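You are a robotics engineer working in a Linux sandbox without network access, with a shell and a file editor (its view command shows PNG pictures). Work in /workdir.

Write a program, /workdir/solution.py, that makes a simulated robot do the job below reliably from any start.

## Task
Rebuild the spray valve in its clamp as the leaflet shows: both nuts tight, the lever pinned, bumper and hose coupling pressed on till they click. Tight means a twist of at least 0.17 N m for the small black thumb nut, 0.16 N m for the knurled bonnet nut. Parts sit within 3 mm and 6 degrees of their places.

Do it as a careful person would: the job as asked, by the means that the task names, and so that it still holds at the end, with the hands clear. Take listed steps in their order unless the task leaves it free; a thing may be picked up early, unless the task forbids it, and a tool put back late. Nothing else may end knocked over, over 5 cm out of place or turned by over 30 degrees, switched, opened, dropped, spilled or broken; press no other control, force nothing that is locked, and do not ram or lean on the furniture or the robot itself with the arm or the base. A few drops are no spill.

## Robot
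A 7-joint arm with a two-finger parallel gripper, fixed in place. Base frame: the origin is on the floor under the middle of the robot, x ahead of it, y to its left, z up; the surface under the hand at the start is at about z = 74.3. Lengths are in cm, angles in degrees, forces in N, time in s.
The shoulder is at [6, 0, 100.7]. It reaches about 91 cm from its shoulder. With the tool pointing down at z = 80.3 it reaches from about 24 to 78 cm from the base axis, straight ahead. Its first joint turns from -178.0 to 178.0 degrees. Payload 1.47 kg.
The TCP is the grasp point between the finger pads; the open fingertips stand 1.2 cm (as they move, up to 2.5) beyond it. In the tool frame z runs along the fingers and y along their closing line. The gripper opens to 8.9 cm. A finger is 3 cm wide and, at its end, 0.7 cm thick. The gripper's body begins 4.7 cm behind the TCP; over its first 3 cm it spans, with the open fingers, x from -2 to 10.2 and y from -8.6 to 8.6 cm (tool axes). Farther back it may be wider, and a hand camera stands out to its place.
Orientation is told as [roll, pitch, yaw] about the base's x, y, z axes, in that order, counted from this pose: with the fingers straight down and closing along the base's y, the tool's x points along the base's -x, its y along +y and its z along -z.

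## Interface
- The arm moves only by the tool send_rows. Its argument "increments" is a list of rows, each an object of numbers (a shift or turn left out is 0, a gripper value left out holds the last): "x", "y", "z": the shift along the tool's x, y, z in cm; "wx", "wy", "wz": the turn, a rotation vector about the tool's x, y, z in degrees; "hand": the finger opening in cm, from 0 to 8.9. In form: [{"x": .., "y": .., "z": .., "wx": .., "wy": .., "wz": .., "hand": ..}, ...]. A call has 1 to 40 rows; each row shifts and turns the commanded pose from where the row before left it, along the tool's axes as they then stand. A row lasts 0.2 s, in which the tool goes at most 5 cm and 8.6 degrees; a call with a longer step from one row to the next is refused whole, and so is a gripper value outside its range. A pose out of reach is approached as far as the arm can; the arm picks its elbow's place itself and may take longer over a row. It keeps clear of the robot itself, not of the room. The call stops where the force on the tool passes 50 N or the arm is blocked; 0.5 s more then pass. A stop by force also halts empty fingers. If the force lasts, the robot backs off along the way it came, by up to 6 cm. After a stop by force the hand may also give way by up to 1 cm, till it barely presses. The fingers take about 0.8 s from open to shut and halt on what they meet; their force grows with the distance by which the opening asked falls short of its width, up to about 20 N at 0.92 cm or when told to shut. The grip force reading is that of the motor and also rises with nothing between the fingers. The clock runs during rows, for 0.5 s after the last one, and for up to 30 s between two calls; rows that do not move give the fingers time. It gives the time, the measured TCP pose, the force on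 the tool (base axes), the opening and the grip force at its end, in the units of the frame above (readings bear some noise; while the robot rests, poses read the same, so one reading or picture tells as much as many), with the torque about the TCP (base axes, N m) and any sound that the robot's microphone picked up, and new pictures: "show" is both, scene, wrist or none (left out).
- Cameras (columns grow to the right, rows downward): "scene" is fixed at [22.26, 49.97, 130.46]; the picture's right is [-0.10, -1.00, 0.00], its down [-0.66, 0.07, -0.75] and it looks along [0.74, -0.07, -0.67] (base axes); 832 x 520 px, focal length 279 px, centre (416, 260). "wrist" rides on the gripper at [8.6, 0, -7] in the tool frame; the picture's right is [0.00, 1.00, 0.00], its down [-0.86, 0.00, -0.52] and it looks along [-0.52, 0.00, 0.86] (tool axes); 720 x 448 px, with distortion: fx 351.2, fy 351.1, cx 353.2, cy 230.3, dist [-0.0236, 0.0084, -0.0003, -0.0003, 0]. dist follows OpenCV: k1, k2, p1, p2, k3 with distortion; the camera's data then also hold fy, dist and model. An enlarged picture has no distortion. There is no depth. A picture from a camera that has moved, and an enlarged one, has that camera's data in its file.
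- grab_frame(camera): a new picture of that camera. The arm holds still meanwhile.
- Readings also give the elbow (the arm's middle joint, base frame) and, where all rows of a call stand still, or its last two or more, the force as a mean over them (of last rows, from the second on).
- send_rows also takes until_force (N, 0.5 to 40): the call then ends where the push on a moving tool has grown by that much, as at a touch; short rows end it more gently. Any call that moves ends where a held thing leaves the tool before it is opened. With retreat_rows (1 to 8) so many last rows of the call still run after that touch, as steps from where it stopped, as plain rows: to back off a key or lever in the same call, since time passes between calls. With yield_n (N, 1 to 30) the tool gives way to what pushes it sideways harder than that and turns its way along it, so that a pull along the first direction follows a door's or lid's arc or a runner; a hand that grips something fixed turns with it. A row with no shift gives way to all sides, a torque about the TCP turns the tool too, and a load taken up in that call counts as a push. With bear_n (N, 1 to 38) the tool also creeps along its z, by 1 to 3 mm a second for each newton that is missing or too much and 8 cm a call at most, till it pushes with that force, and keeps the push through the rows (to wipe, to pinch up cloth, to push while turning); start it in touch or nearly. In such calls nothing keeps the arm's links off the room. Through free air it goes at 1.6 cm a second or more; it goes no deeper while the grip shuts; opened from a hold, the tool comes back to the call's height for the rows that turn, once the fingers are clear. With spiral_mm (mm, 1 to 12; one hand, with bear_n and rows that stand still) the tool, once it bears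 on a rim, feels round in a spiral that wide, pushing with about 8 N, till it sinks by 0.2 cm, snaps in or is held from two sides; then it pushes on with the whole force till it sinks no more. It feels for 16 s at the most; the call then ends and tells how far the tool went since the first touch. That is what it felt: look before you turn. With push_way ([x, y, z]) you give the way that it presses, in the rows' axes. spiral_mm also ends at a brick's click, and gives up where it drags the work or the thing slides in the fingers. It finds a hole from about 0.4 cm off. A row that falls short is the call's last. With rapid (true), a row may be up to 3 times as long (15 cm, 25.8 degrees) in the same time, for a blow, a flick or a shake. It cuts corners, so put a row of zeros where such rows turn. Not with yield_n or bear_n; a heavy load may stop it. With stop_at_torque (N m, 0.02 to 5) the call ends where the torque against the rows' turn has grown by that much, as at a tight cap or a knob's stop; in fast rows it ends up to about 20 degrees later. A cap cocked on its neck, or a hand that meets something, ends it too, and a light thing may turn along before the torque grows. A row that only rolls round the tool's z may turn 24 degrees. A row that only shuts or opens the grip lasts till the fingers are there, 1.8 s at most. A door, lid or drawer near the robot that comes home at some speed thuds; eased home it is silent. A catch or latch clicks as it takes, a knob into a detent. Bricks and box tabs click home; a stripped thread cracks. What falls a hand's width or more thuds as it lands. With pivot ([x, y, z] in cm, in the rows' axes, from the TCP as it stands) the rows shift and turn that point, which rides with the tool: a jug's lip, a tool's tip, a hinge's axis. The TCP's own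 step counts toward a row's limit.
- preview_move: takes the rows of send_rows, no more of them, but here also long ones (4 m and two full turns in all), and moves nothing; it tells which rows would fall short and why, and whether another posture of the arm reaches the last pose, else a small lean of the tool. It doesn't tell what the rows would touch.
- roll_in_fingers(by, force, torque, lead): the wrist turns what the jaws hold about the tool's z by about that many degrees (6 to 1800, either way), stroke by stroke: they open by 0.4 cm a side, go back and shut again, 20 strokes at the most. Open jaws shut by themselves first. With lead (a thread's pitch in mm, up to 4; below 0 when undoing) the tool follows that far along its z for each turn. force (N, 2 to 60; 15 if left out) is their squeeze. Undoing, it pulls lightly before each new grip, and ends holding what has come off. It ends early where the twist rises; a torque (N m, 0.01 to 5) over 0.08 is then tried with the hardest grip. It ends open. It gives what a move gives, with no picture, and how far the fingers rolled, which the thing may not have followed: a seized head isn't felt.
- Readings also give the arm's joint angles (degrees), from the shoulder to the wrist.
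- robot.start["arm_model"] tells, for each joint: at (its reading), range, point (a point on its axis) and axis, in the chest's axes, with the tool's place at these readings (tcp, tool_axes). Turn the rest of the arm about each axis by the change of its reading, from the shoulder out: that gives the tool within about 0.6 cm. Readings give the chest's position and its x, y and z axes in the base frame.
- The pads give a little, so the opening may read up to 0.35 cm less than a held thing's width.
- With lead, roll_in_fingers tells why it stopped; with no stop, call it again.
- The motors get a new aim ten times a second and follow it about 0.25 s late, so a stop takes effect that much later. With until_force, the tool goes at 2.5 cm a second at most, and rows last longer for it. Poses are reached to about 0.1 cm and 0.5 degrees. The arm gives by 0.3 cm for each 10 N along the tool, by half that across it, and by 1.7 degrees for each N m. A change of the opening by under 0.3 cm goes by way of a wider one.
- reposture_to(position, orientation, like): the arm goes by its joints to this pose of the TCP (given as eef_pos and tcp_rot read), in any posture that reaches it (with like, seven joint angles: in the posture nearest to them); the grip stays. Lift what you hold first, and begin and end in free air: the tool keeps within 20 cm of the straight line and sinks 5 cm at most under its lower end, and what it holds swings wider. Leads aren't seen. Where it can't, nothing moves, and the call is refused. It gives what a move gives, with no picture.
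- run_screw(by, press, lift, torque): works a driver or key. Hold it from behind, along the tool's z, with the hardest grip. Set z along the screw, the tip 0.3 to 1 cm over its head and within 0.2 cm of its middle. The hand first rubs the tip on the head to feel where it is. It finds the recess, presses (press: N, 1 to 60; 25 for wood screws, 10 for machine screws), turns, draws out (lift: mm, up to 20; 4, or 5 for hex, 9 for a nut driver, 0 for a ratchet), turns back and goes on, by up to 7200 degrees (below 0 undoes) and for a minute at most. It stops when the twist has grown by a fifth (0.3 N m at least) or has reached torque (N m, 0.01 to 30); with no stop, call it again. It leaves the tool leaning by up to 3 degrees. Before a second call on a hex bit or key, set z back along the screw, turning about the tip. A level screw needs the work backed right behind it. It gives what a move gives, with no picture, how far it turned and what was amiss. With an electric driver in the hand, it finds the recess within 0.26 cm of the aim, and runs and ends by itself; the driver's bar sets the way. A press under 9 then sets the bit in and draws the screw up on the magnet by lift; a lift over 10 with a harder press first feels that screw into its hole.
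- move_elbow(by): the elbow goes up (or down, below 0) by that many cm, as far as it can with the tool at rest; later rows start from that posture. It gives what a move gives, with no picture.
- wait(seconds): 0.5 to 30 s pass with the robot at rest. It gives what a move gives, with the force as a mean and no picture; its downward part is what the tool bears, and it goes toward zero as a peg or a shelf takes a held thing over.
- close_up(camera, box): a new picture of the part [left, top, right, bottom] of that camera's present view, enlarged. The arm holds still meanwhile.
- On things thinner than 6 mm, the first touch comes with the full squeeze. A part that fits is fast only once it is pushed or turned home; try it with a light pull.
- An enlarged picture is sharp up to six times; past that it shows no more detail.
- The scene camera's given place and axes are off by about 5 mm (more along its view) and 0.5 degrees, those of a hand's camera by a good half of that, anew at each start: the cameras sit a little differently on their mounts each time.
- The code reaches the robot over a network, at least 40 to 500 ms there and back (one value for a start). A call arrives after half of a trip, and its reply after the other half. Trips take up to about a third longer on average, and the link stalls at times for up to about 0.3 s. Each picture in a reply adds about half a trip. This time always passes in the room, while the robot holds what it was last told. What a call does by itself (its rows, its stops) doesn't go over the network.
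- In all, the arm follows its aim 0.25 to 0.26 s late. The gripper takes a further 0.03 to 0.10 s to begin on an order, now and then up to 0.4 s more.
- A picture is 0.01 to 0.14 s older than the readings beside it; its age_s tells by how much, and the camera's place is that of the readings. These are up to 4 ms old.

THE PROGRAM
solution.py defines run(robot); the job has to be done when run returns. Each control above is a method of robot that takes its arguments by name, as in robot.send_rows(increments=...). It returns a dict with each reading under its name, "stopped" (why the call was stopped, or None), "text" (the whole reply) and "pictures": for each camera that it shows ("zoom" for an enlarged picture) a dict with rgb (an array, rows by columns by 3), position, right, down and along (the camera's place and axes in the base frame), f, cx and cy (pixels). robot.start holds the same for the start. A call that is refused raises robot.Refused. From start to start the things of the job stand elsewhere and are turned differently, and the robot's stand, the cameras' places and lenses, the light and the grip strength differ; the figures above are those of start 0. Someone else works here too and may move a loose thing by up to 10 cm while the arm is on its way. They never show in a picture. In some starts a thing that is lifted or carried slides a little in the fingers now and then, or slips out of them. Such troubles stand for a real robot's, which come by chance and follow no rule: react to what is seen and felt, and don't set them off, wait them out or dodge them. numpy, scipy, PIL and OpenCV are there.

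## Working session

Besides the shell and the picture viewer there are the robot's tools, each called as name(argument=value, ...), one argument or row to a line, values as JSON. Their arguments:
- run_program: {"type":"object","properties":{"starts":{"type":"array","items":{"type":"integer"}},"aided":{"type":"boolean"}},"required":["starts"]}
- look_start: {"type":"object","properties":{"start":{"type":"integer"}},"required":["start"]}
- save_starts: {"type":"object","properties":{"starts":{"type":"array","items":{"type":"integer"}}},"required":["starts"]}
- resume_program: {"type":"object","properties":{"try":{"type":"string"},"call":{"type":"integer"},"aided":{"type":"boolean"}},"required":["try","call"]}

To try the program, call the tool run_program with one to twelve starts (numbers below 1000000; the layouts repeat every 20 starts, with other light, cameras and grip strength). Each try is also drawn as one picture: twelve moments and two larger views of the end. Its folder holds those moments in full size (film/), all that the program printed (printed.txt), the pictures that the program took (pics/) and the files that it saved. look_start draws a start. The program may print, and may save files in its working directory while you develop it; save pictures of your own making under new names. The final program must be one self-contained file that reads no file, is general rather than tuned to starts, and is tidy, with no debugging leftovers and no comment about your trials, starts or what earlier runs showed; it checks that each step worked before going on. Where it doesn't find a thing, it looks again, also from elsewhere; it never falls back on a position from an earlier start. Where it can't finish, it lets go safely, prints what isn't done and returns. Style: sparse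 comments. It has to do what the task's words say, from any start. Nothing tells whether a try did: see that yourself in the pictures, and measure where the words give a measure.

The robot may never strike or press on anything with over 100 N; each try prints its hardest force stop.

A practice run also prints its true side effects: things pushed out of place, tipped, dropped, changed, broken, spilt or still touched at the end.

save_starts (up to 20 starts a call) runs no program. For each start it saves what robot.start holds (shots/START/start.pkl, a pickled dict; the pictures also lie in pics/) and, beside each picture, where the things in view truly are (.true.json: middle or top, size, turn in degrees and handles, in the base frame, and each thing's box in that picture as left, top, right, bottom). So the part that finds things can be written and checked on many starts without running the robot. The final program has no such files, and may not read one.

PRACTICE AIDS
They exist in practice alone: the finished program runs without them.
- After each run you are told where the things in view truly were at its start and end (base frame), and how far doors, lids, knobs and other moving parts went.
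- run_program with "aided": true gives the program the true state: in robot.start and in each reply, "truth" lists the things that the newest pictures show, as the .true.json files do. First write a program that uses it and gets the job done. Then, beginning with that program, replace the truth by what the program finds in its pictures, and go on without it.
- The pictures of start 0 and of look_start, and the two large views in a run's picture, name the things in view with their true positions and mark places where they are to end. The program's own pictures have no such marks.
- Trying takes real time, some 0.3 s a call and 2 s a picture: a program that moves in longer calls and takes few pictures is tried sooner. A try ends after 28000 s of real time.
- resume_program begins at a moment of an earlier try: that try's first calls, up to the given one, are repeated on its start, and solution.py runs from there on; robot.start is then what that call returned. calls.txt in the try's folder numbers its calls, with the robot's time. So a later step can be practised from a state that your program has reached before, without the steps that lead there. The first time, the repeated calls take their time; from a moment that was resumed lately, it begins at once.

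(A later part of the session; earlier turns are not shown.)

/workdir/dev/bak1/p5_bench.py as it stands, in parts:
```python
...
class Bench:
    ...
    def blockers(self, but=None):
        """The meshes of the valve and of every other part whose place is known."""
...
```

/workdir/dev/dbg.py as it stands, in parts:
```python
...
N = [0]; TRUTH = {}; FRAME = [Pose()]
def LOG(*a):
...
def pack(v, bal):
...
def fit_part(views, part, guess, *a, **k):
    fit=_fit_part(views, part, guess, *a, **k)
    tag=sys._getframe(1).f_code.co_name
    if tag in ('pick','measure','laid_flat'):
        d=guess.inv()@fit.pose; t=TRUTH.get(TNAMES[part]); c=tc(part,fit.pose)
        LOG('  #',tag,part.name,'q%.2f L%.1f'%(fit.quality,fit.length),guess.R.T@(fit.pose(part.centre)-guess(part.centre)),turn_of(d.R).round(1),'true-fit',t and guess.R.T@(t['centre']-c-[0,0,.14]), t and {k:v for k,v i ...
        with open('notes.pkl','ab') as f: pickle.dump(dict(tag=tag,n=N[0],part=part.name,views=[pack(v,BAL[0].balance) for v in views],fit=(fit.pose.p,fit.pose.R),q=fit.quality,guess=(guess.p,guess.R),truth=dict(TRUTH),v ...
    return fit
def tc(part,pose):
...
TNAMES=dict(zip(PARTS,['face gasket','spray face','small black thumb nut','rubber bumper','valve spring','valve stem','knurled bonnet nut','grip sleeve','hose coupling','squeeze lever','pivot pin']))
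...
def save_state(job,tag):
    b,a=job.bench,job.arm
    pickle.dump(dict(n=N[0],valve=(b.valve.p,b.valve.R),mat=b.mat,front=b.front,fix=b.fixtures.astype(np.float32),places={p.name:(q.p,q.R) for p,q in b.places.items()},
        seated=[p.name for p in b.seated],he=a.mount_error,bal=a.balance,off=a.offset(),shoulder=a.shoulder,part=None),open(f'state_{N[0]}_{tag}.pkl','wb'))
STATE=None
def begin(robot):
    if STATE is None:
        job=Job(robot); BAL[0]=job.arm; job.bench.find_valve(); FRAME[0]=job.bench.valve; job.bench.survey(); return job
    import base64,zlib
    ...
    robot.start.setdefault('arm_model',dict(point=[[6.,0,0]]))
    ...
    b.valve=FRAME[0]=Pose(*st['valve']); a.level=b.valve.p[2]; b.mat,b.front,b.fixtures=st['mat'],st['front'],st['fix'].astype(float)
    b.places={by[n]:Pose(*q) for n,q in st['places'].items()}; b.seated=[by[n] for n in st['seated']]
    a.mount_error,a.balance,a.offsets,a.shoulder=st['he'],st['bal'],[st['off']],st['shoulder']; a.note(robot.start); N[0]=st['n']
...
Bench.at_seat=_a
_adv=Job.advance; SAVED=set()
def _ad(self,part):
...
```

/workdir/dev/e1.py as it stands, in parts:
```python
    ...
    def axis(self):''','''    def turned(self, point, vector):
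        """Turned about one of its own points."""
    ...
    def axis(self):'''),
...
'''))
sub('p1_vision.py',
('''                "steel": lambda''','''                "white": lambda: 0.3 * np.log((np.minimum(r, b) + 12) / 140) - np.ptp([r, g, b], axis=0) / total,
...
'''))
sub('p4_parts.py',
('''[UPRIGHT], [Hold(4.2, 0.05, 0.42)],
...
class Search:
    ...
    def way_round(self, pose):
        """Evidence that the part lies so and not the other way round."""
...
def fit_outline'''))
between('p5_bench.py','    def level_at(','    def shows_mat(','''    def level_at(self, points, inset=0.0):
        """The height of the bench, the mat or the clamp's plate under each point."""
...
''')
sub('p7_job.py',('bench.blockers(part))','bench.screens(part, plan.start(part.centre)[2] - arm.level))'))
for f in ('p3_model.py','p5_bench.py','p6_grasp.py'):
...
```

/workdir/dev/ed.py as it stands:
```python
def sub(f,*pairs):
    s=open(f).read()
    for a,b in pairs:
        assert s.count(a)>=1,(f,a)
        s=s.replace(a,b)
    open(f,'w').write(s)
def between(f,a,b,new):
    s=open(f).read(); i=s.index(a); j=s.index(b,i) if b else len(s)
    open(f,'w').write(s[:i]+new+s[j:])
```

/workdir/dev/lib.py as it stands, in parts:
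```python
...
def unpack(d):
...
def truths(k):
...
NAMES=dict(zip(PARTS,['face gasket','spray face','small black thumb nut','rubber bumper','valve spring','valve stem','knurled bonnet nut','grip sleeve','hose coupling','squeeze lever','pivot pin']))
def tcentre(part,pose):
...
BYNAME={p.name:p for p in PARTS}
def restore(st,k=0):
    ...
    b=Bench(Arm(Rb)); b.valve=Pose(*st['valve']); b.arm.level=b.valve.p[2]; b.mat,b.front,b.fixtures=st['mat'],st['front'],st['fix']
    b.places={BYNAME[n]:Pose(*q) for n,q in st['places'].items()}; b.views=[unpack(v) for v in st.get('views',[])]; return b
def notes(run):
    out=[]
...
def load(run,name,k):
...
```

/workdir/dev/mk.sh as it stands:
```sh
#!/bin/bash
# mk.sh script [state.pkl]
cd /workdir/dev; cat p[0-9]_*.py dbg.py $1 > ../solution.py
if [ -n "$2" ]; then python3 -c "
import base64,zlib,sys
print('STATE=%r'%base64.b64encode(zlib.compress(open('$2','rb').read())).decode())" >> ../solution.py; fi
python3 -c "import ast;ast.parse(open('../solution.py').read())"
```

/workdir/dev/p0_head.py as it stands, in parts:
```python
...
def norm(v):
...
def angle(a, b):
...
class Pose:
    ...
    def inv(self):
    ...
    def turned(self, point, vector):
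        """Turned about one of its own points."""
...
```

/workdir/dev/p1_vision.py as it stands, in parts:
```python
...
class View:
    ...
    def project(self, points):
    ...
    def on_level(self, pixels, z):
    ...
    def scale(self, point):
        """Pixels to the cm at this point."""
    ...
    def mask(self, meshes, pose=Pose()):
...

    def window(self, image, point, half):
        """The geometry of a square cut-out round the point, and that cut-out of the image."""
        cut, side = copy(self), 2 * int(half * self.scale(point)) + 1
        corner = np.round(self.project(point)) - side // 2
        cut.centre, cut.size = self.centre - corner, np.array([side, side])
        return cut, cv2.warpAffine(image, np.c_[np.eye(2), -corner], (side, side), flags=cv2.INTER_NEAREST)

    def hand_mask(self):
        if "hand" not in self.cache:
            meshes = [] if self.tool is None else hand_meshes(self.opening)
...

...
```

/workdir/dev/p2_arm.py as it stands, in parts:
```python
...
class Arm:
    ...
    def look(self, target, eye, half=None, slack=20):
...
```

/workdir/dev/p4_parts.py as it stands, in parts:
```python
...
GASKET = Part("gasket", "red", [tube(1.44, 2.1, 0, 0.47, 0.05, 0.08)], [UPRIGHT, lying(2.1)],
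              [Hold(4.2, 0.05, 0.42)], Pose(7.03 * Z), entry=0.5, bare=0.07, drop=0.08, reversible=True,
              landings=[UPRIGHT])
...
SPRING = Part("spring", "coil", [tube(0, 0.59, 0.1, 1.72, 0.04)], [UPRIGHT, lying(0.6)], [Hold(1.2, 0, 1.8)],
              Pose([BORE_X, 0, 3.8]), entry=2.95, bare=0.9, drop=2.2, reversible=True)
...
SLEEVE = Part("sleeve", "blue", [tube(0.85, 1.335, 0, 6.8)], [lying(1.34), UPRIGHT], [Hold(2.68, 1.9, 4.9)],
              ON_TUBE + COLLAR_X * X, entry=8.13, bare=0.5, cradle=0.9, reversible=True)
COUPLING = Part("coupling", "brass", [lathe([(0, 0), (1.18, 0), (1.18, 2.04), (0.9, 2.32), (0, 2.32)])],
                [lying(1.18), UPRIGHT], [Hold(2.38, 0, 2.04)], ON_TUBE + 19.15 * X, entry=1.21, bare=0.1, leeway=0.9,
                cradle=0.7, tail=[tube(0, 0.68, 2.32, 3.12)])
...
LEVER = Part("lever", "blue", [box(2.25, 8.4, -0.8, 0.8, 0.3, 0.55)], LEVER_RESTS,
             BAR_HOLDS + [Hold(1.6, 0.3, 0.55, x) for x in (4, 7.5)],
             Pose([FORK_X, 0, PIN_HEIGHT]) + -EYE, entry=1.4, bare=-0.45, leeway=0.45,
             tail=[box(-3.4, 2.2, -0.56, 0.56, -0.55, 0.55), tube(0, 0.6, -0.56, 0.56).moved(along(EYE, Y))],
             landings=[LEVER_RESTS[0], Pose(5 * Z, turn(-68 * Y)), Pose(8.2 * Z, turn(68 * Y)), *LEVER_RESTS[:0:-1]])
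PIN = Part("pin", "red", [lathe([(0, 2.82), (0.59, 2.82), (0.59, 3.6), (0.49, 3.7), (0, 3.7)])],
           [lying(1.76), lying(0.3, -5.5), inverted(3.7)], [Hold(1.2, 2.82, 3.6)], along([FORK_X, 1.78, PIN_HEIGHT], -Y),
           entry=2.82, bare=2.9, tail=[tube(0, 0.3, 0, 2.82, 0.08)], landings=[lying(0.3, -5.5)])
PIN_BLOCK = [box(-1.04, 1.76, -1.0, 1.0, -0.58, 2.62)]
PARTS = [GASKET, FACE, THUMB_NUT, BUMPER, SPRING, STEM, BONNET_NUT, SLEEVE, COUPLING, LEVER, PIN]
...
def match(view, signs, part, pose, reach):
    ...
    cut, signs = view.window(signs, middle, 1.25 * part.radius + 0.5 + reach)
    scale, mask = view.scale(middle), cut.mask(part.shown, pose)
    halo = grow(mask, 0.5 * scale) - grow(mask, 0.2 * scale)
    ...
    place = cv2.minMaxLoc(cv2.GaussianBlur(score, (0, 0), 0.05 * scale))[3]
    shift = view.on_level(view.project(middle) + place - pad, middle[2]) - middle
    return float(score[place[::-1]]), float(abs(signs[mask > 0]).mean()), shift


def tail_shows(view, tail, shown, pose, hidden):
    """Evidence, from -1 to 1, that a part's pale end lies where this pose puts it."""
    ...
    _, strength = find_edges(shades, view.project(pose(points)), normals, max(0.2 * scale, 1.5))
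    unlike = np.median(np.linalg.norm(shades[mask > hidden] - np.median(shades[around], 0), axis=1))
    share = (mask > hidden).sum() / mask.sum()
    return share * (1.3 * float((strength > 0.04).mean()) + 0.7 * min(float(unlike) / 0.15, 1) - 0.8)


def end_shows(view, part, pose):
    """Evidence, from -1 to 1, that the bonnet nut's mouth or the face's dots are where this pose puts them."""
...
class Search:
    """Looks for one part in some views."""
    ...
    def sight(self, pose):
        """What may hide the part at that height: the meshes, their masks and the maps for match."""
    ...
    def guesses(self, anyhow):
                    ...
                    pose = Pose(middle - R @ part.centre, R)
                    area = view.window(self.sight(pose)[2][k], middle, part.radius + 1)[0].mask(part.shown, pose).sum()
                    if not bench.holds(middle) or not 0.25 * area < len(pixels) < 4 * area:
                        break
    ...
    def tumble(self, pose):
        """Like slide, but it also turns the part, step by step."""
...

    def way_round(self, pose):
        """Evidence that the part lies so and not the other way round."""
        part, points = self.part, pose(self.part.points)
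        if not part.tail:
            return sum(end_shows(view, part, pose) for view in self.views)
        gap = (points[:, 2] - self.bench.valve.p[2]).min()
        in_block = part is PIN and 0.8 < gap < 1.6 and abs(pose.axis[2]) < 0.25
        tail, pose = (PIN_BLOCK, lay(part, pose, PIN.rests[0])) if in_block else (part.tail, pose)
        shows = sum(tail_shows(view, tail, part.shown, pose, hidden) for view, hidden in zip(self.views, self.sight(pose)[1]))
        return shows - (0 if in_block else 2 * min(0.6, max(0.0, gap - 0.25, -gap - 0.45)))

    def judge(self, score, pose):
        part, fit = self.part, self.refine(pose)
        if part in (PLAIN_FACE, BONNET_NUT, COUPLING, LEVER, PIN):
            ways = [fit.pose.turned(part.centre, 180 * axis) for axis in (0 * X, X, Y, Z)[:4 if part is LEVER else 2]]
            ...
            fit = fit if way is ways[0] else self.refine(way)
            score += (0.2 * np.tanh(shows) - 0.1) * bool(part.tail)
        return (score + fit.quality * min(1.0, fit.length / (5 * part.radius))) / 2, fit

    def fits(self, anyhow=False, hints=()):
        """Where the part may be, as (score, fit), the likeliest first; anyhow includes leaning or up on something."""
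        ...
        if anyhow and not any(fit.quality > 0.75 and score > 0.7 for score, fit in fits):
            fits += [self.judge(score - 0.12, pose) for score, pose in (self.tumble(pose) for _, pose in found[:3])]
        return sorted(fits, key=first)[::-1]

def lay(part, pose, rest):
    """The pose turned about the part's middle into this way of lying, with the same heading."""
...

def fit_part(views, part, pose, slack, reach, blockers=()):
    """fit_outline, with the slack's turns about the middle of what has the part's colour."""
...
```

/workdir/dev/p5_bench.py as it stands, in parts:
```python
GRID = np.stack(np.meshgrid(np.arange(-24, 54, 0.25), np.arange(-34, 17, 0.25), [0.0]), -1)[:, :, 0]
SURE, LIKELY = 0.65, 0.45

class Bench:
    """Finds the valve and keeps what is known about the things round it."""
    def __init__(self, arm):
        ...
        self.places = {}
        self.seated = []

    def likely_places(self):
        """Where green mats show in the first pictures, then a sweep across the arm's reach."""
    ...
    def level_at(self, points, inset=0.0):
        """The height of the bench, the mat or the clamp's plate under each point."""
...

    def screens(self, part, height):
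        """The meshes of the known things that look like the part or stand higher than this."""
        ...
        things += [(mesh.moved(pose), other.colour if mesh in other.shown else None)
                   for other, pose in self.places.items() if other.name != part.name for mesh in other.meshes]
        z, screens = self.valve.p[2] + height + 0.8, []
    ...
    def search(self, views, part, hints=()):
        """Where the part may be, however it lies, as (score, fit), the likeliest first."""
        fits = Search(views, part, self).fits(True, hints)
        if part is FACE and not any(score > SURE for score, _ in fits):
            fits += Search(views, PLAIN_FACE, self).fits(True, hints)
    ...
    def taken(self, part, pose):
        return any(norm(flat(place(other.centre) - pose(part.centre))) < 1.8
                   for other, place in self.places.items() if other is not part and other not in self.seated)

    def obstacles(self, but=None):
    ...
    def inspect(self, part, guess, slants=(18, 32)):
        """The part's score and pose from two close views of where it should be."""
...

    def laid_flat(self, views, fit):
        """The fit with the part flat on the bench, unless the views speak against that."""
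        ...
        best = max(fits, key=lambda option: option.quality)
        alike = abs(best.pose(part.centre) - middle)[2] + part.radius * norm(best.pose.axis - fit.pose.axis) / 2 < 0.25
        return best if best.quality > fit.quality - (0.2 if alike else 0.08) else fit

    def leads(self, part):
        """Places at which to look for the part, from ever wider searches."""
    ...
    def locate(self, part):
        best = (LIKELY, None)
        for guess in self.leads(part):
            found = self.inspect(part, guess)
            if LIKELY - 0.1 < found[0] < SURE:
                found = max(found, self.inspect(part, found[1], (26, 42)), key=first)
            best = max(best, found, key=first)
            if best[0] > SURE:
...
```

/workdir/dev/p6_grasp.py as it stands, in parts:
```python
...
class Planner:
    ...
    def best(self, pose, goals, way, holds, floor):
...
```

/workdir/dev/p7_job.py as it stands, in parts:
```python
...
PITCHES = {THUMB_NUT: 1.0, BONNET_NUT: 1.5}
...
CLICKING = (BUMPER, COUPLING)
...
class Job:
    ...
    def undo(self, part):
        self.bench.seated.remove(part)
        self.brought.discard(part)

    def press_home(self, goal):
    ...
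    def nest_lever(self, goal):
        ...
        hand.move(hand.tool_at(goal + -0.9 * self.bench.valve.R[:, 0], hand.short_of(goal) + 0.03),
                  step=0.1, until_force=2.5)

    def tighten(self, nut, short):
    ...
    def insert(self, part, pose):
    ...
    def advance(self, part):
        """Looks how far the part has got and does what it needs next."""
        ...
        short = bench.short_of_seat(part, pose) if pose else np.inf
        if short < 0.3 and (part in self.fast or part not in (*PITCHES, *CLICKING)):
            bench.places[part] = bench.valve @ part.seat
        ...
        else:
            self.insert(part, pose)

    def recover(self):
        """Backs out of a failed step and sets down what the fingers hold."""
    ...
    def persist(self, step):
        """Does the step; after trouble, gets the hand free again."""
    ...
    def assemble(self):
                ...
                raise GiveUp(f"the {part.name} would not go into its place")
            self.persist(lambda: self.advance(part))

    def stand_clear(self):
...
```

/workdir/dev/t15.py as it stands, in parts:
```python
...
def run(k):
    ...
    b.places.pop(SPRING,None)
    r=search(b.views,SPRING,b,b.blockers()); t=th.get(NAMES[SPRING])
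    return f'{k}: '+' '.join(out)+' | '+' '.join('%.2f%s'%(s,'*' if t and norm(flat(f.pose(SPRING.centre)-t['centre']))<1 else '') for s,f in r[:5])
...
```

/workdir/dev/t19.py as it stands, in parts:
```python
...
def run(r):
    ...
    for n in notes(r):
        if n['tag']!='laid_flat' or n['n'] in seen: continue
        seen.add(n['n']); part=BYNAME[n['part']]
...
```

View /workdir/pics/m.png

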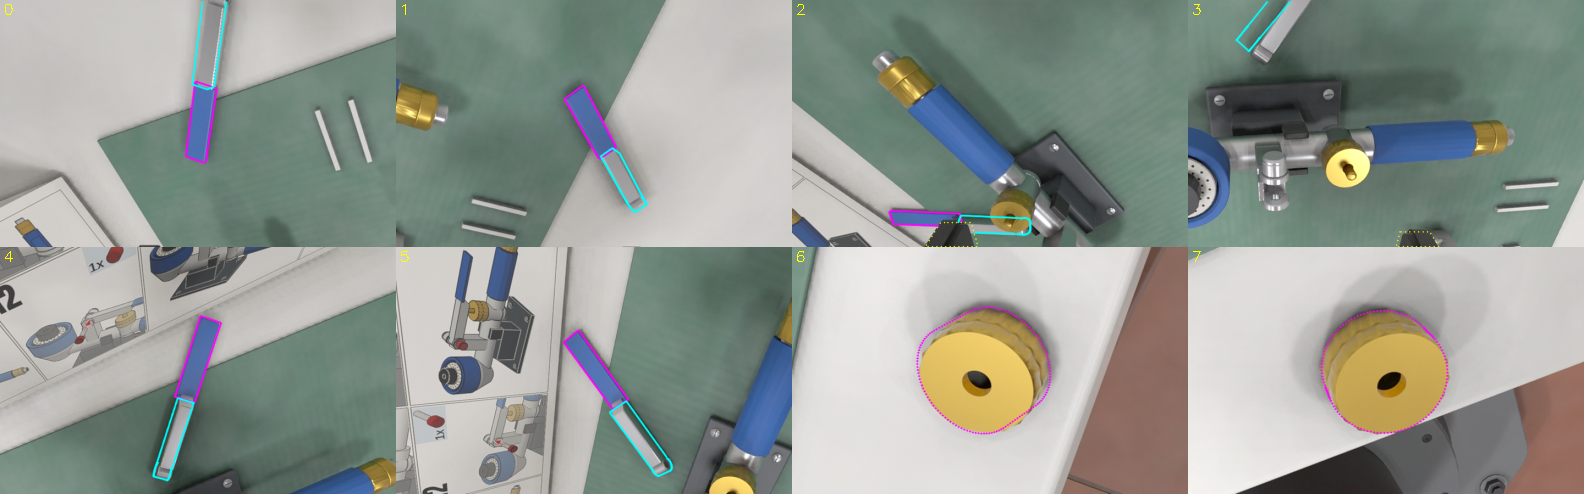

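```bash
cd /workdir/dev; cat > e2.py <<'E'
from ed import *
between('p1_vision.py','    def window(','    def hand_mask(','''    def window(self, image, point, half):
        """The geometry of a coarse square cut-out round the point, and that cut-out of the image."""
        cut, shrink = copy(self), min(1.0, 16 / self.scale(point))
        side = 2 * int(half * shrink * self.scale(point)) + 1
        corner = np.round(shrink * self.project(point)) - side // 2
        cut.f, cut.centre, cut.size = shrink * self.f, shrink * self.centre - corner, np.array([side, side])
        return cut, cv2.warpAffine(image, np.c_[shrink * np.eye(2), -corner], (side, side))

''')
sub('p4_parts.py',('scale, mask = view.scale(middle), cut.mask','scale, mask = cut.scale(middle), cut.mask'),
('shift = view.on_level(view.project(middle) + place - pad','shift = cut.on_level(cut.project(middle) + place - pad'),
('''                    area = view.window(self.sight(pose)[2][k], middle, part.radius + 1)[0].mask(part.shown, pose).sum()
''','''                    cut, _ = view.window(self.sight(pose)[2][k], middle, part.radius + 1)
                    area = cut.mask(part.shown, pose).sum() * (view.f / cut.f) ** 2
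'''),
('''        part, points = self.part, pose(self.part.points)
        if not part.tail:
            return sum(end_shows(view, part, pose) for view in self.views)
        gap = (points[:, 2] - self.bench.valve.p[2]).min()
''','''        part, gap = self.part, self.bench.gap_under(self.part, pose)
        if not part.tail:
            return sum(end_shows(view, part, pose) for view in self.views)
'''),
('''        return shows - (0 if in_block else 2 * min(0.6, max(0.0, gap - 0.25, -gap - 0.45)))
''','''        return np.tanh(shows) - (0 if in_block else self.unsupported(pose))

    def unsupported(self, pose):
        """From 0 to 1, how badly this pose hovers with no prop or sinks into the bench."""
        gap = self.bench.gap_under(self.part, pose)
        if gap > 0.2 and self.bench.may_lean(self.part, pose):
            return 0.25
        return min(1.0, 3 * max(0.0, abs(gap) - 0.2))
'''),
('''            score += (0.2 * np.tanh(shows) - 0.1) * bool(part.tail)
''','''            score += 0.2 * shows - 0.1 if part.tail else 0
        if self.bench.gap_under(part, fit.pose) > 1.7 and not self.bench.may_lean(part, fit.pose):
            score -= 0.5
'''),
('''            fits += [self.judge(score - 0.12, pose) for score, pose in (self.tumble(pose) for _, pose in found[:3])]
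''','''            tumbled = [self.tumble(pose) for _, pose in found[:3] if self.bench.may_lean(self.part, pose)]
            fits += [self.judge(score - 0.2, pose) for score, pose in tumbled]
'''))
sub('p5_bench.py',('other.name != part.name','other is not part'),
('''    def screens(self''','''    def gap_under(self, part, pose):
        points = pose(part.points)
        return (points[:, 2] - self.level_at(points, 0.2)).min()

    def may_lean(self, part, pose):
        """Whether anything is near enough to prop the part up."""
        points = pose(part.points[::3])
        props = np.vstack([self.obstacles(part), *self.cradles.values()])
        props = props[np.linalg.norm(props - pose(part.centre), axis=1) < part.extent + 1]
        return len(props) > 0 and cKDTree(props).query(points)[0].min() < 1 or np.ptp(self.level_at(points)) > 0.5

    def screens(self'''),
('''        alike = abs(best.pose(part.centre) - middle)[2] + part.radius * norm(best.pose.axis - fit.pose.axis) / 2 < 0.25
        return best if best.quality > fit.quality - (0.2 if alike else 0.08) else fit
''','''        unlike = abs(best.pose(part.centre) - middle)[2] + part.radius * norm(best.pose.axis - fit.pose.axis) / 2 > 0.25
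        return best if best.quality > fit.quality - (0.1 if unlike and self.may_lean(part, fit.pose) else 0.25) else fit
'''),
('''            if LIKELY - 0.1 < found[0] < SURE:
                found = max(found, self.inspect(part, found[1], (26, 42)), key=first)
''','''            if found[0] > 0.3 and norm(found[1](part.centre) - guess(part.centre)) > 1.5:
                found = self.inspect(part, found[1])
            if 0.3 < found[0] < SURE:
                found = max(found, self.inspect(part, found[1], (26, 42)), key=first)
'''),('SURE, LIKELY = 0.65, 0.45','SURE, LIKELY = 0.58, 0.42'))
sub('lib.py',("b.views=[unpack(v) for v in st.get('views',[])]; return b","b.views=[unpack(v) for v in st.get('views',[])]\n    b.cradles={p:q(p.points) for p,q in b.places.items() if p in (GASKET,SLEEVE,COUPLING,PIN) and p.name not in st.get('seated',[])}; return b"))
sub('t15.py',('search(b.views,SPRING,b,b.blockers())','Search(b.views,SPRING,b).fits()'))
E
python3 e2.py; export OPENBLAS_NUM_THREADS=1; time python3 t19.py '028_*'; time python3 t15.py
```

```text
gasket t1.1 0.63 0.80 0.76 0.72 0.83 0.79 0.75
     start14 64 s0.63 q0.52 err 0.07 tilt 0/0
spray face t0.4 0.92 0.73 0.66 0.71 0.79 0.79
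thumb nut t0.5 0.77 0.81 0.76 0.82 0.83 0.80
bumper t1.4 0.86 0.75 0.87 0.77 0.83 0.77
spring t1.8 0.69 0.74 0.76 0.64 0.66 0.75
     start12 221 s0.64 q0.57 err 0.11 tilt 0/0
stem t1.8 0.72 0.69 0.72 0.67 0.67 0.75 0.68 0.73 0.74 0.71 0.74 0.72 0.76 0.69 0.77 0.73 0.75 0.72 0.70 0.69 0.77 0.74 0.70 0.72 0.76 0.69 0.72 0.75
bonnet nut t0.9 0.66 0.67 0.67 0.58 0.58
     start12 285 s0.58 q0.38 err 0.11 tilt 0/0
     start6 262 s0.58 q0.44 err 0.11 tilt 0/0
sleeve t2.1 0.75 0.73 0.75 0.75 0.80
coupling t1.7 0.65 0.70 0.73 0.64 0.66 0.67
     start9 403 s0.64 q0.56 err 0.19 tilt 90/90
lever t2.9 0.88 0.68 0.79 0.68 0.74 0.52 0.61 0.62 0.75 0.70 0.68 0.56 0.70 0.87 0.86 0.87 0.89 0.87 0.88 0.87 0.64 0.46 0.66 0.51
     start9 459 s0.68 q0.85 err 0.68 tilt 176/0
     start9 498 s0.52 q0.76 err 0.23 tilt 93/180
     start9 517 s0.61 q0.58 err 0.09 tilt 180/180
     start9 530 s0.62 q0.43 err 0.13 tilt 180/180
     start9 556 s0.70 q0.75 err 0.15 tilt 175/180
     start9 582 s0.56 q0.57 err 0.13 tilt 180/180
     start6 608 s0.64 q0.66 err 0.15 tilt 5/1
     start6 631 s0.46 q0.44 err 15.35 tilt 0/1
     start6 777 s0.51 q0.56 err 12.13 tilt 179/1
pin t2.5 0.63 0.66 0.55
     start3 410 s0.63 q0.51 err 0.13 tilt 90/90
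     start6 486 s0.55 q0.62 err 0.13 tilt 90/90
0:  | 0.70* 0.55*
1:  | 0.60* 0.52* 0.44* 0.28* 0.23
2:  | 0.42* 0.39 0.29* 0.26* 0.25*
3:  | 0.72* 0.39 0.34 0.32* 0.24
4:  | 0.65* 0.27 0.23*
5:  | 0.54* 0.46* 0.25*
6:  | 0.48* 0.47*
7:  | 0.50* 0.38* 0.33* 0.29* 0.17
8:  | 0.55* 0.36* 0.28*
9:  | 0.60* 0.50* 0.42* 0.41* 0.24
10:  | 0.50* 0.26*
11:  | 0.46* 0.35* 0.34* 0.32*
12:  | 0.52* 0.31* 0.30*
13:  | 0.45* 0.37*
14:  | 0.45* 0.39* 0.30
15:  | 0.35* 0.29 0.21
16: coupling 0.6 | 0.59* 0.45* 0.42* 0.36 0.29
17:  | 0.40 0.20
18:  | 0.51* 0.42* 0.25*
19:  | 0.59* 0.38* 0.35* 0.30 0.21
real	1m55.072s
user	2m51.796s
sys	0m16.766s

real	5m0.231s
user	8m16.333s
sys	0m6.235s
```

```bash
cd /workdir/dev; cat > e3.py <<'E'
from ed import *
sub('p4_parts.py',('''        """From 0 to 1, how badly this pose hovers with no prop or sinks into the bench."""
        gap = self.bench.gap_under(self.part, pose)
        if gap > 0.2 and self.bench.may_lean(self.part, pose):
            return 0.25
        return min(1.0, 3 * max(0.0, abs(gap) - 0.2))
''','''        """How badly this pose hovers with no prop or sinks into the bench."""
        gap = self.bench.gap_under(self.part, pose)
        return min(0.3 if gap > 0 and self.bench.may_lean(self.part, pose) else 1.5, 5 * max(0.0, abs(gap) - 0.18))
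'''),
('''        return np.tanh(shows) - (0 if''','''        return np.tanh(shows) - 0.2 * (pose.axis[2] < -0.5) - (0 if'''))
sub('p5_bench.py',('SURE, LIKELY = 0.58, 0.42\n',''),('score > SURE for','score > 0.6 for'),
('''        best = (LIKELY, None)
''','''        """Finds the part; the more trouble there has been with it, the surer the find has to be."""
        best, sure = (0.35, None), min(0.5 + 0.07 * self.troubles[part], 0.7)
'''),('< SURE:','< sure:'),('> SURE:','> sure:'),
('''        self.seated = []
''','''        self.seated = []
        self.troubles = dict.fromkeys(PARTS, 0)
'''))
sub('p7_job.py',
('''            self.persist(lambda: self.advance(part))
''','''            self.bench.troubles[part] += not self.persist(lambda: self.advance(part))
'''),
('''        self.bench.seated.remove(part)
        self.brought.discard(part)
''','''        self.bench.seated.remove(part)
        (self.brought if part is SPRING else self.fast).discard(part)
'''),
('''step=0.1, until_force=2.5)
''','''step=0.1, until_force=5)
        self.fast.add(LEVER)
'''),
('''part not in (*PITCHES, *CLICKING)):''','''part not in (*PITCHES, *CLICKING, LEVER)):'''),
('''        else:
            self.insert(part, pose)
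''','''        else:
            if pose:
                bench.places[part] = pose
            self.insert(part, pose if short < np.inf else None)
'''))
sub('dbg.py',('''_adv=Job''','''_insp=Bench.inspect
def _i(self,part,guess,*a):
    views=[]; look=self.arm.look
    def lk(*a,**k): views.append(look(*a,**k)); return views[-1]
    self.arm.look=lk
    try: s,pose=_insp(self,part,guess,*a)
    finally: del self.arm.look
    t=TRUTH.get(TNAMES[part]); V=self.valve.inv()
    LOG('  # inspect',part.name,'guess',V(guess(part.centre)).round(1),'s%.2f'%s,pose and V(tc(part,pose)).round(2),pose and 'tilt %.0f'%angle(pose.axis,Z),'true',t and (V(t['centre'])-[0,0,.14]).round(2),t and t.get('tilt'))
    with open('notes.pkl','ab') as f: pickle.dump(dict(tag='inspect',n=N[0],part=part.name,views=[pack(v,self.arm.balance) for v in views],fit=((pose or guess).p,(pose or guess).R),guess=(guess.p,guess.R),q=s,truth=dict(TRUTH),valve=(FRAME[0].p,FRAME[0].R)),f)
    return s,pose
Bench.inspect=_i
_adv=Job'''),("('pick','measure','laid_flat')","('pick','measure')"),
("seated=[p.name for p in b.seated],","seated=[p.name for p in b.seated],cradles={p.name:q.astype(np.float32) for p,q in b.cradles.items()},"),
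("b.seated=[by[n] for n in st['seated']]","b.seated=[by[n] for n in st['seated']]; b.cradles={by[n]:q.astype(float) for n,q in st.get('cradles',{}).items()}"))
sub('t19.py',("n['tag']!='laid_flat'","n['tag'] not in('laid_flat','inspect')"))
E
python3 e3.py; export OPENBLAS_NUM_THREADS=1; time python3 t19.py '028_*' lever;  python3 t19.py '030_*'; python3 -c "
from lib import *
print(truths(17).keys())"
```

```text
lever t3.0 0.88 0.65 0.79 0.66 0.74 0.52 0.59 0.60 0.73 0.68 0.66 0.54 0.68 0.87 0.86 0.87 0.89 0.87 0.88 0.87 0.63 0.46 0.65 0.44
     start9 438 s0.65 q0.76 err 6.92 tilt 0/0
     start9 498 s0.52 q0.76 err 0.23 tilt 93/180
     start9 517 s0.59 q0.58 err 0.09 tilt 180/180
     start9 530 s0.60 q0.43 err 0.13 tilt 180/180
     start9 556 s0.68 q0.75 err 0.15 tilt 175/180
     start9 582 s0.54 q0.57 err 0.13 tilt 180/180
     start6 608 s0.63 q0.66 err 0.15 tilt 5/1
     start6 631 s0.46 q0.44 err 15.35 tilt 0/1
     start6 777 s0.44 q0.43 err 12.74 tilt 78/1
dict_keys(['face gasket', 'spray face', 'grip sleeve', 'squeeze lever', 'pivot pin', 'small black thumb nut', 'rubber bumper', 'knurled bonnet nut', 'hose coupling'])
real	0m39.712s
user	1m4.796s
sys	0m2.177s
```

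```bash
cd /workdir/dev; cat > t21.py <<'E'
from lib import *
ims=[]
for a in sys.argv[1:]:
    r,k=a.split(':'); n=[n for n in notes(r) if n['tag'] in('laid_flat','inspect') and n['n']==int(k)][0]; part=BYNAME[n['part']]
    f=[x for x in sorted(glob.glob(f'/workdir/runs/{r}/state_*.pkl'),key=lambda s:int(s.split('state_')[1].split('_')[0])) if int(x.split('state_')[1].split('_')[0])<=n['n']]
    b=load(r,f[-1].split('_')[-1][:-4],int(r.split('start')[1])); b.places.pop(part,None)
    views=[unpack(v) for v in n['views']]; S=Search(views,part,b); res=S.fits(True); t=n['truth'].get(NAMES[part])
    print(a,b.valve.inv()(t['centre'])-[0,0,.14],t['tilt'],b.mat.ravel())
    P=res[0][1].pose
    for ax in (0*X,X,Y,Z):
        w=P.turned(part.centre,180*ax)
        print('  ',b.valve.inv()(tcentre(part,w)).round(2),'tilt %.0f'%angle(w.axis,Z),'gap %.2f'%b.gap_under(part,w),b.may_lean(part,w),np.round([tail_shows(v,part.tail,part.shown,w,h) for v,h in zip(views,S.sight(w)[1])],2),'%.2f'%S.way_round(w))
E
export OPENBLAS_NUM_THREADS=1; python3 t21.py 028_start9:438 028_start9:459 028_start9:530 028_start6:366
```

```text
028_start9:438 [36.414 -0.262  0.289] 0 [-14.85 -19.85  34.85  11.85]
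   [30.93  3.78  0.19] tilt 4 gap -0.69 False [-0.62 -0.66] -2.36
   [30.92  3.84  1.04] tilt 176 gap 0.17 False [-0.69 -0.63] -1.07
   [36.26 -0.11  1.34] tilt 176 gap 0.46 False [ 0.05 -0.07] -1.61
   [36.27 -0.17  0.5 ] tilt 4 gap 0.21 False [-0.24 -0.16] -0.54
028_start9:459 [36.414 -0.262  0.289] 0 [-14.85 -19.85  34.85  11.85]
   [36.37 -0.13  0.13] tilt 3 gap -0.42 False [-0.38  0.12] -1.46
   [36.42 -0.12  0.98] tilt 177 gap 0.44 False [0.14 0.13] -1.26
   [30.98  3.7   1.26] tilt 177 gap 0.51 False [-0.7  -0.62] -2.57
   [30.93  3.69  0.41] tilt 3 gap -0.17 False [-0.64 -0.66] -0.86
028_start9:530 [ 9.049 10.132  0.589] 180 [-14.85 -19.85  34.85  11.85]
   [ 8.94 10.26  0.59] tilt 174 gap -0.09 False [0.31 1.02] 0.67
   [ 9.01 10.22 -0.26] tilt 6 gap -0.96 False [ 0.27 -0.07] -1.30
   [13.12 15.45 -0.19] tilt 6 gap -0.49 False [ 0.03 -0.38] -1.84
   [13.05 15.49  0.66] tilt 174 gap -0.03 False [ 0.   -0.44] -0.61
028_start6:366 [15.235 -5.177  0.609] 0 [-14.85 -19.85  34.85  11.85]
   [15.14 -5.19  0.61] tilt 3 gap 0.01 True [0.6  1.01] 0.92
   [15.15 -5.15  1.46] tilt 177 gap 0.14 True [0.59 0.25] 0.48
   [ 9.04 -2.54  1.43] tilt 177 gap 0.12 True [-0.13 -0.06] -0.39
   [ 9.02 -2.58  0.59] tilt 3 gap -0.76 True [-0.11 -0.09] -1.70
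```

```bash
cd /workdir/dev; cat > e4.py <<'E'
from ed import *
between('p4_parts.py','    def way_round(','    def judge(','''    def way_round(self, pose):
        """Evidence that the part lies so and not the other way round."""
        part, bench = self.part, self.bench
        if not part.tail:
            return sum(end_shows(view, part, pose) for view in self.views)
        rest, options = bench.settled(part, pose)
        doubt = 5 * max(0.0, min(unlike(part, pose, option) for option in options) - 0.25)
        propped = bench.may_lean(part, pose) and bench.gap_under(part, pose) > -0.5
        pose = lay(part, pose, rest) if angle(pose.axis, options[0].axis) < 12 else pose
        shows = sum(tail_shows(view, PIN_BLOCK if rest is PIN.rests[0] else part.tail, part.shown, pose, hidden)
                    for view, hidden in zip(self.views, self.sight(pose)[1]))
        return np.tanh(shows) - 0.2 * (pose.axis[2] < -0.5) - min(doubt, 0.4 if propped else 1.0)

''')
sub('p4_parts.py',('''def fit_part(''','''def unlike(part, one, other):
    """Roughly how far apart two poses are in height and tilt, in cm."""
    return abs(one(part.centre) - other(part.centre))[2] + part.radius * norm(one.axis - other.axis) / 3


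def fit_part('''),('''    unlike = np.median(np.linalg''','''    contrast = np.median(np.linalg'''),('float(unlike) / 0.15','float(contrast) / 0.15'))
between('p5_bench.py','    def laid_flat(','    def leads(','''    def settled(self, part, pose):
        """The way of lying that is nearest to this pose, and the part lying so on each level under it."""
        middle, options = pose(part.centre), []
        for rest in part.rests:
            poses = [lay(part, pose, rest) + Z * (level + rest(part.centre)[2] - middle[2])
                     for level in np.unique(self.level_at(pose(part.points)))]
            options.append((min(unlike(part, pose, other) + norm(pose.axis - other.axis) for other in poses), rest, poses))
        return min(options, key=first)[1:]

    def laid_flat(self, views, fit):
        """The fit with the part flat on the bench, unless the views speak against that."""
        part = fit.guise
        rest, poses = self.settled(part, fit.pose)
        slack = np.r_[0.3 - 0.295 * rest.R[2] ** 2, 8 * rest.R[2] ** 2 * [1, 1, part is LEVER]]
        screens = self.screens(part, fit.pose(part.centre)[2] - self.valve.p[2] - 0.8)
        best = max((fit_part(views, part, pose, slack, 0.3, screens) for pose in poses), key=lambda option: option.quality)
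        doubtful = unlike(part, best.pose, fit.pose) > 0.22 and self.may_lean(part, fit.pose)
        return best if best.quality > fit.quality - (0.1 if doubtful else 0.3) else fit

''')
E
python3 e4.py; export OPENBLAS_NUM_THREADS=1;  python3 t21.py 028_start9:438 028_start9:459; time python3 t19.py '028_*' | cut -c1-150
```

```text
028_start9:438 [36.414 -0.262  0.289] 0 [-14.85 -19.85  34.85  11.85]
   [36.39 -0.13  0.16] tilt 3 gap -0.36 False [-0.31  0.16] 0.03
   [36.43 -0.12  1.01] tilt 177 gap 0.51 False [0.13 0.11] -1.24
   [30.99  3.7   1.26] tilt 177 gap 0.54 False [-0.7  -0.62] -2.07
   [30.95  3.69  0.41] tilt 3 gap -0.16 False [-0.64 -0.66] -0.86
028_start9:459 [36.414 -0.262  0.289] 0 [-14.85 -19.85  34.85  11.85]
   [36.37 -0.12  0.12] tilt 3 gap -0.44 False [-0.36  0.09] 0.07
   [36.42 -0.12  0.97] tilt 177 gap 0.43 False [0.12 0.15] -1.25
   [30.98  3.7   1.26] tilt 177 gap 0.51 False [-0.7  -0.62] -2.07
   [30.93  3.69  0.41] tilt 3 gap -0.16 False [-0.64 -0.66] -0.86
gasket t0.9 0.63 0.80 0.76 0.72 0.83 0.79 0.75
     start14 64 s0.63 q0.52 err 0.07 tilt 0/0
spray face t0.4 0.92 0.73 0.66 0.71 0.79 0.79
thumb nut t0.6 0.77 0.81 0.76 0.82 0.83 0.80
bumper t1.4 0.86 0.75 0.87 0.77 0.83 0.77
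spring t1.7 0.69 0.74 0.76 0.64 0.66 0.75
     start12 221 s0.64 q0.57 err 0.11 tilt 0/0
stem t1.8 0.72 0.69 0.72 0.67 0.67 0.75 0.68 0.73 0.74 0.71 0.74 0.72 0.76 0.69 0.77 0.73 0.75 0.72 0.70 0.69 0.77 0.74 0.70 0.72 0.76 0.69 0.72 0.75
bonnet nut t0.8 0.66 0.67 0.67 0.58 0.58
     start12 285 s0.58 q0.38 err 0.11 tilt 0/0
     start6 262 s0.58 q0.44 err 0.11 tilt 0/0
sleeve t2.2 0.75 0.73 0.75 0.75 0.80
coupling t1.7 0.66 0.70 0.73 0.64 0.66 0.66
     start9 403 s0.64 q0.56 err 0.19 tilt 90/90
lever t2.7 0.88 0.74 0.80 0.75 0.75 0.54 0.59 0.61 0.73 0.68 0.67 0.55 0.68 0.87 0.86 0.87 0.88 0.87 0.88 0.87 0.62 0.43 0.65 0.51
     start9 470 s0.75 q0.80 err 0.32 tilt 0/0
     start9 498 s0.54 q0.94 err 1.00 tilt 10/180
     start9 517 s0.59 q0.58 err 0.09 tilt 180/180
     start9 530 s0.61 q0.43 err 0.13 tilt 180/180
     start9 556 s0.68 q0.75 err 0.15 tilt 175/180
     start9 582 s0.55 q0.57 err 0.13 tilt 180/180
     start6 608 s0.62 q0.66 err 0.15 tilt 5/1
     start6 631 s0.43 q0.43 err 16.13 tilt 78/1
     start6 718 s0.65 q0.74 err 0.14 tilt 4/1
     start6 777 s0.51 q0.54 err 12.38 tilt 0/1
pin t3.5 0.63 0.66 0.55
     start3 410 s0.63 q0.51 err 0.13 tilt 90/90
     start6 486 s0.55 q0.62 err 0.13 tilt 90/90
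real	1m47.661s
user	2m55.381s
sys	0m2.417s
```

```bash
cd /workdir/dev; cat > e5.py <<'E'
from ed import *
sub('p5_bench.py',('''            poses = [lay(part, pose, rest) + Z * (level + rest(part.centre)[2] - middle[2])
                     for level in np.unique(self.level_at(pose(part.points)))]
''','''            laid = lay(part, pose, rest) + Z * (rest(part.centre)[2] - middle[2])
            points = laid(part.points)
            poses = [laid + Z * level for level in np.unique(self.level_at(points[points[:, 2] < points[:, 2].min() + 0.15]))]
'''))
E
python3 e5.py; echo "" > d0.py; ./mk.sh d0.py
```

```text
(no output)
```

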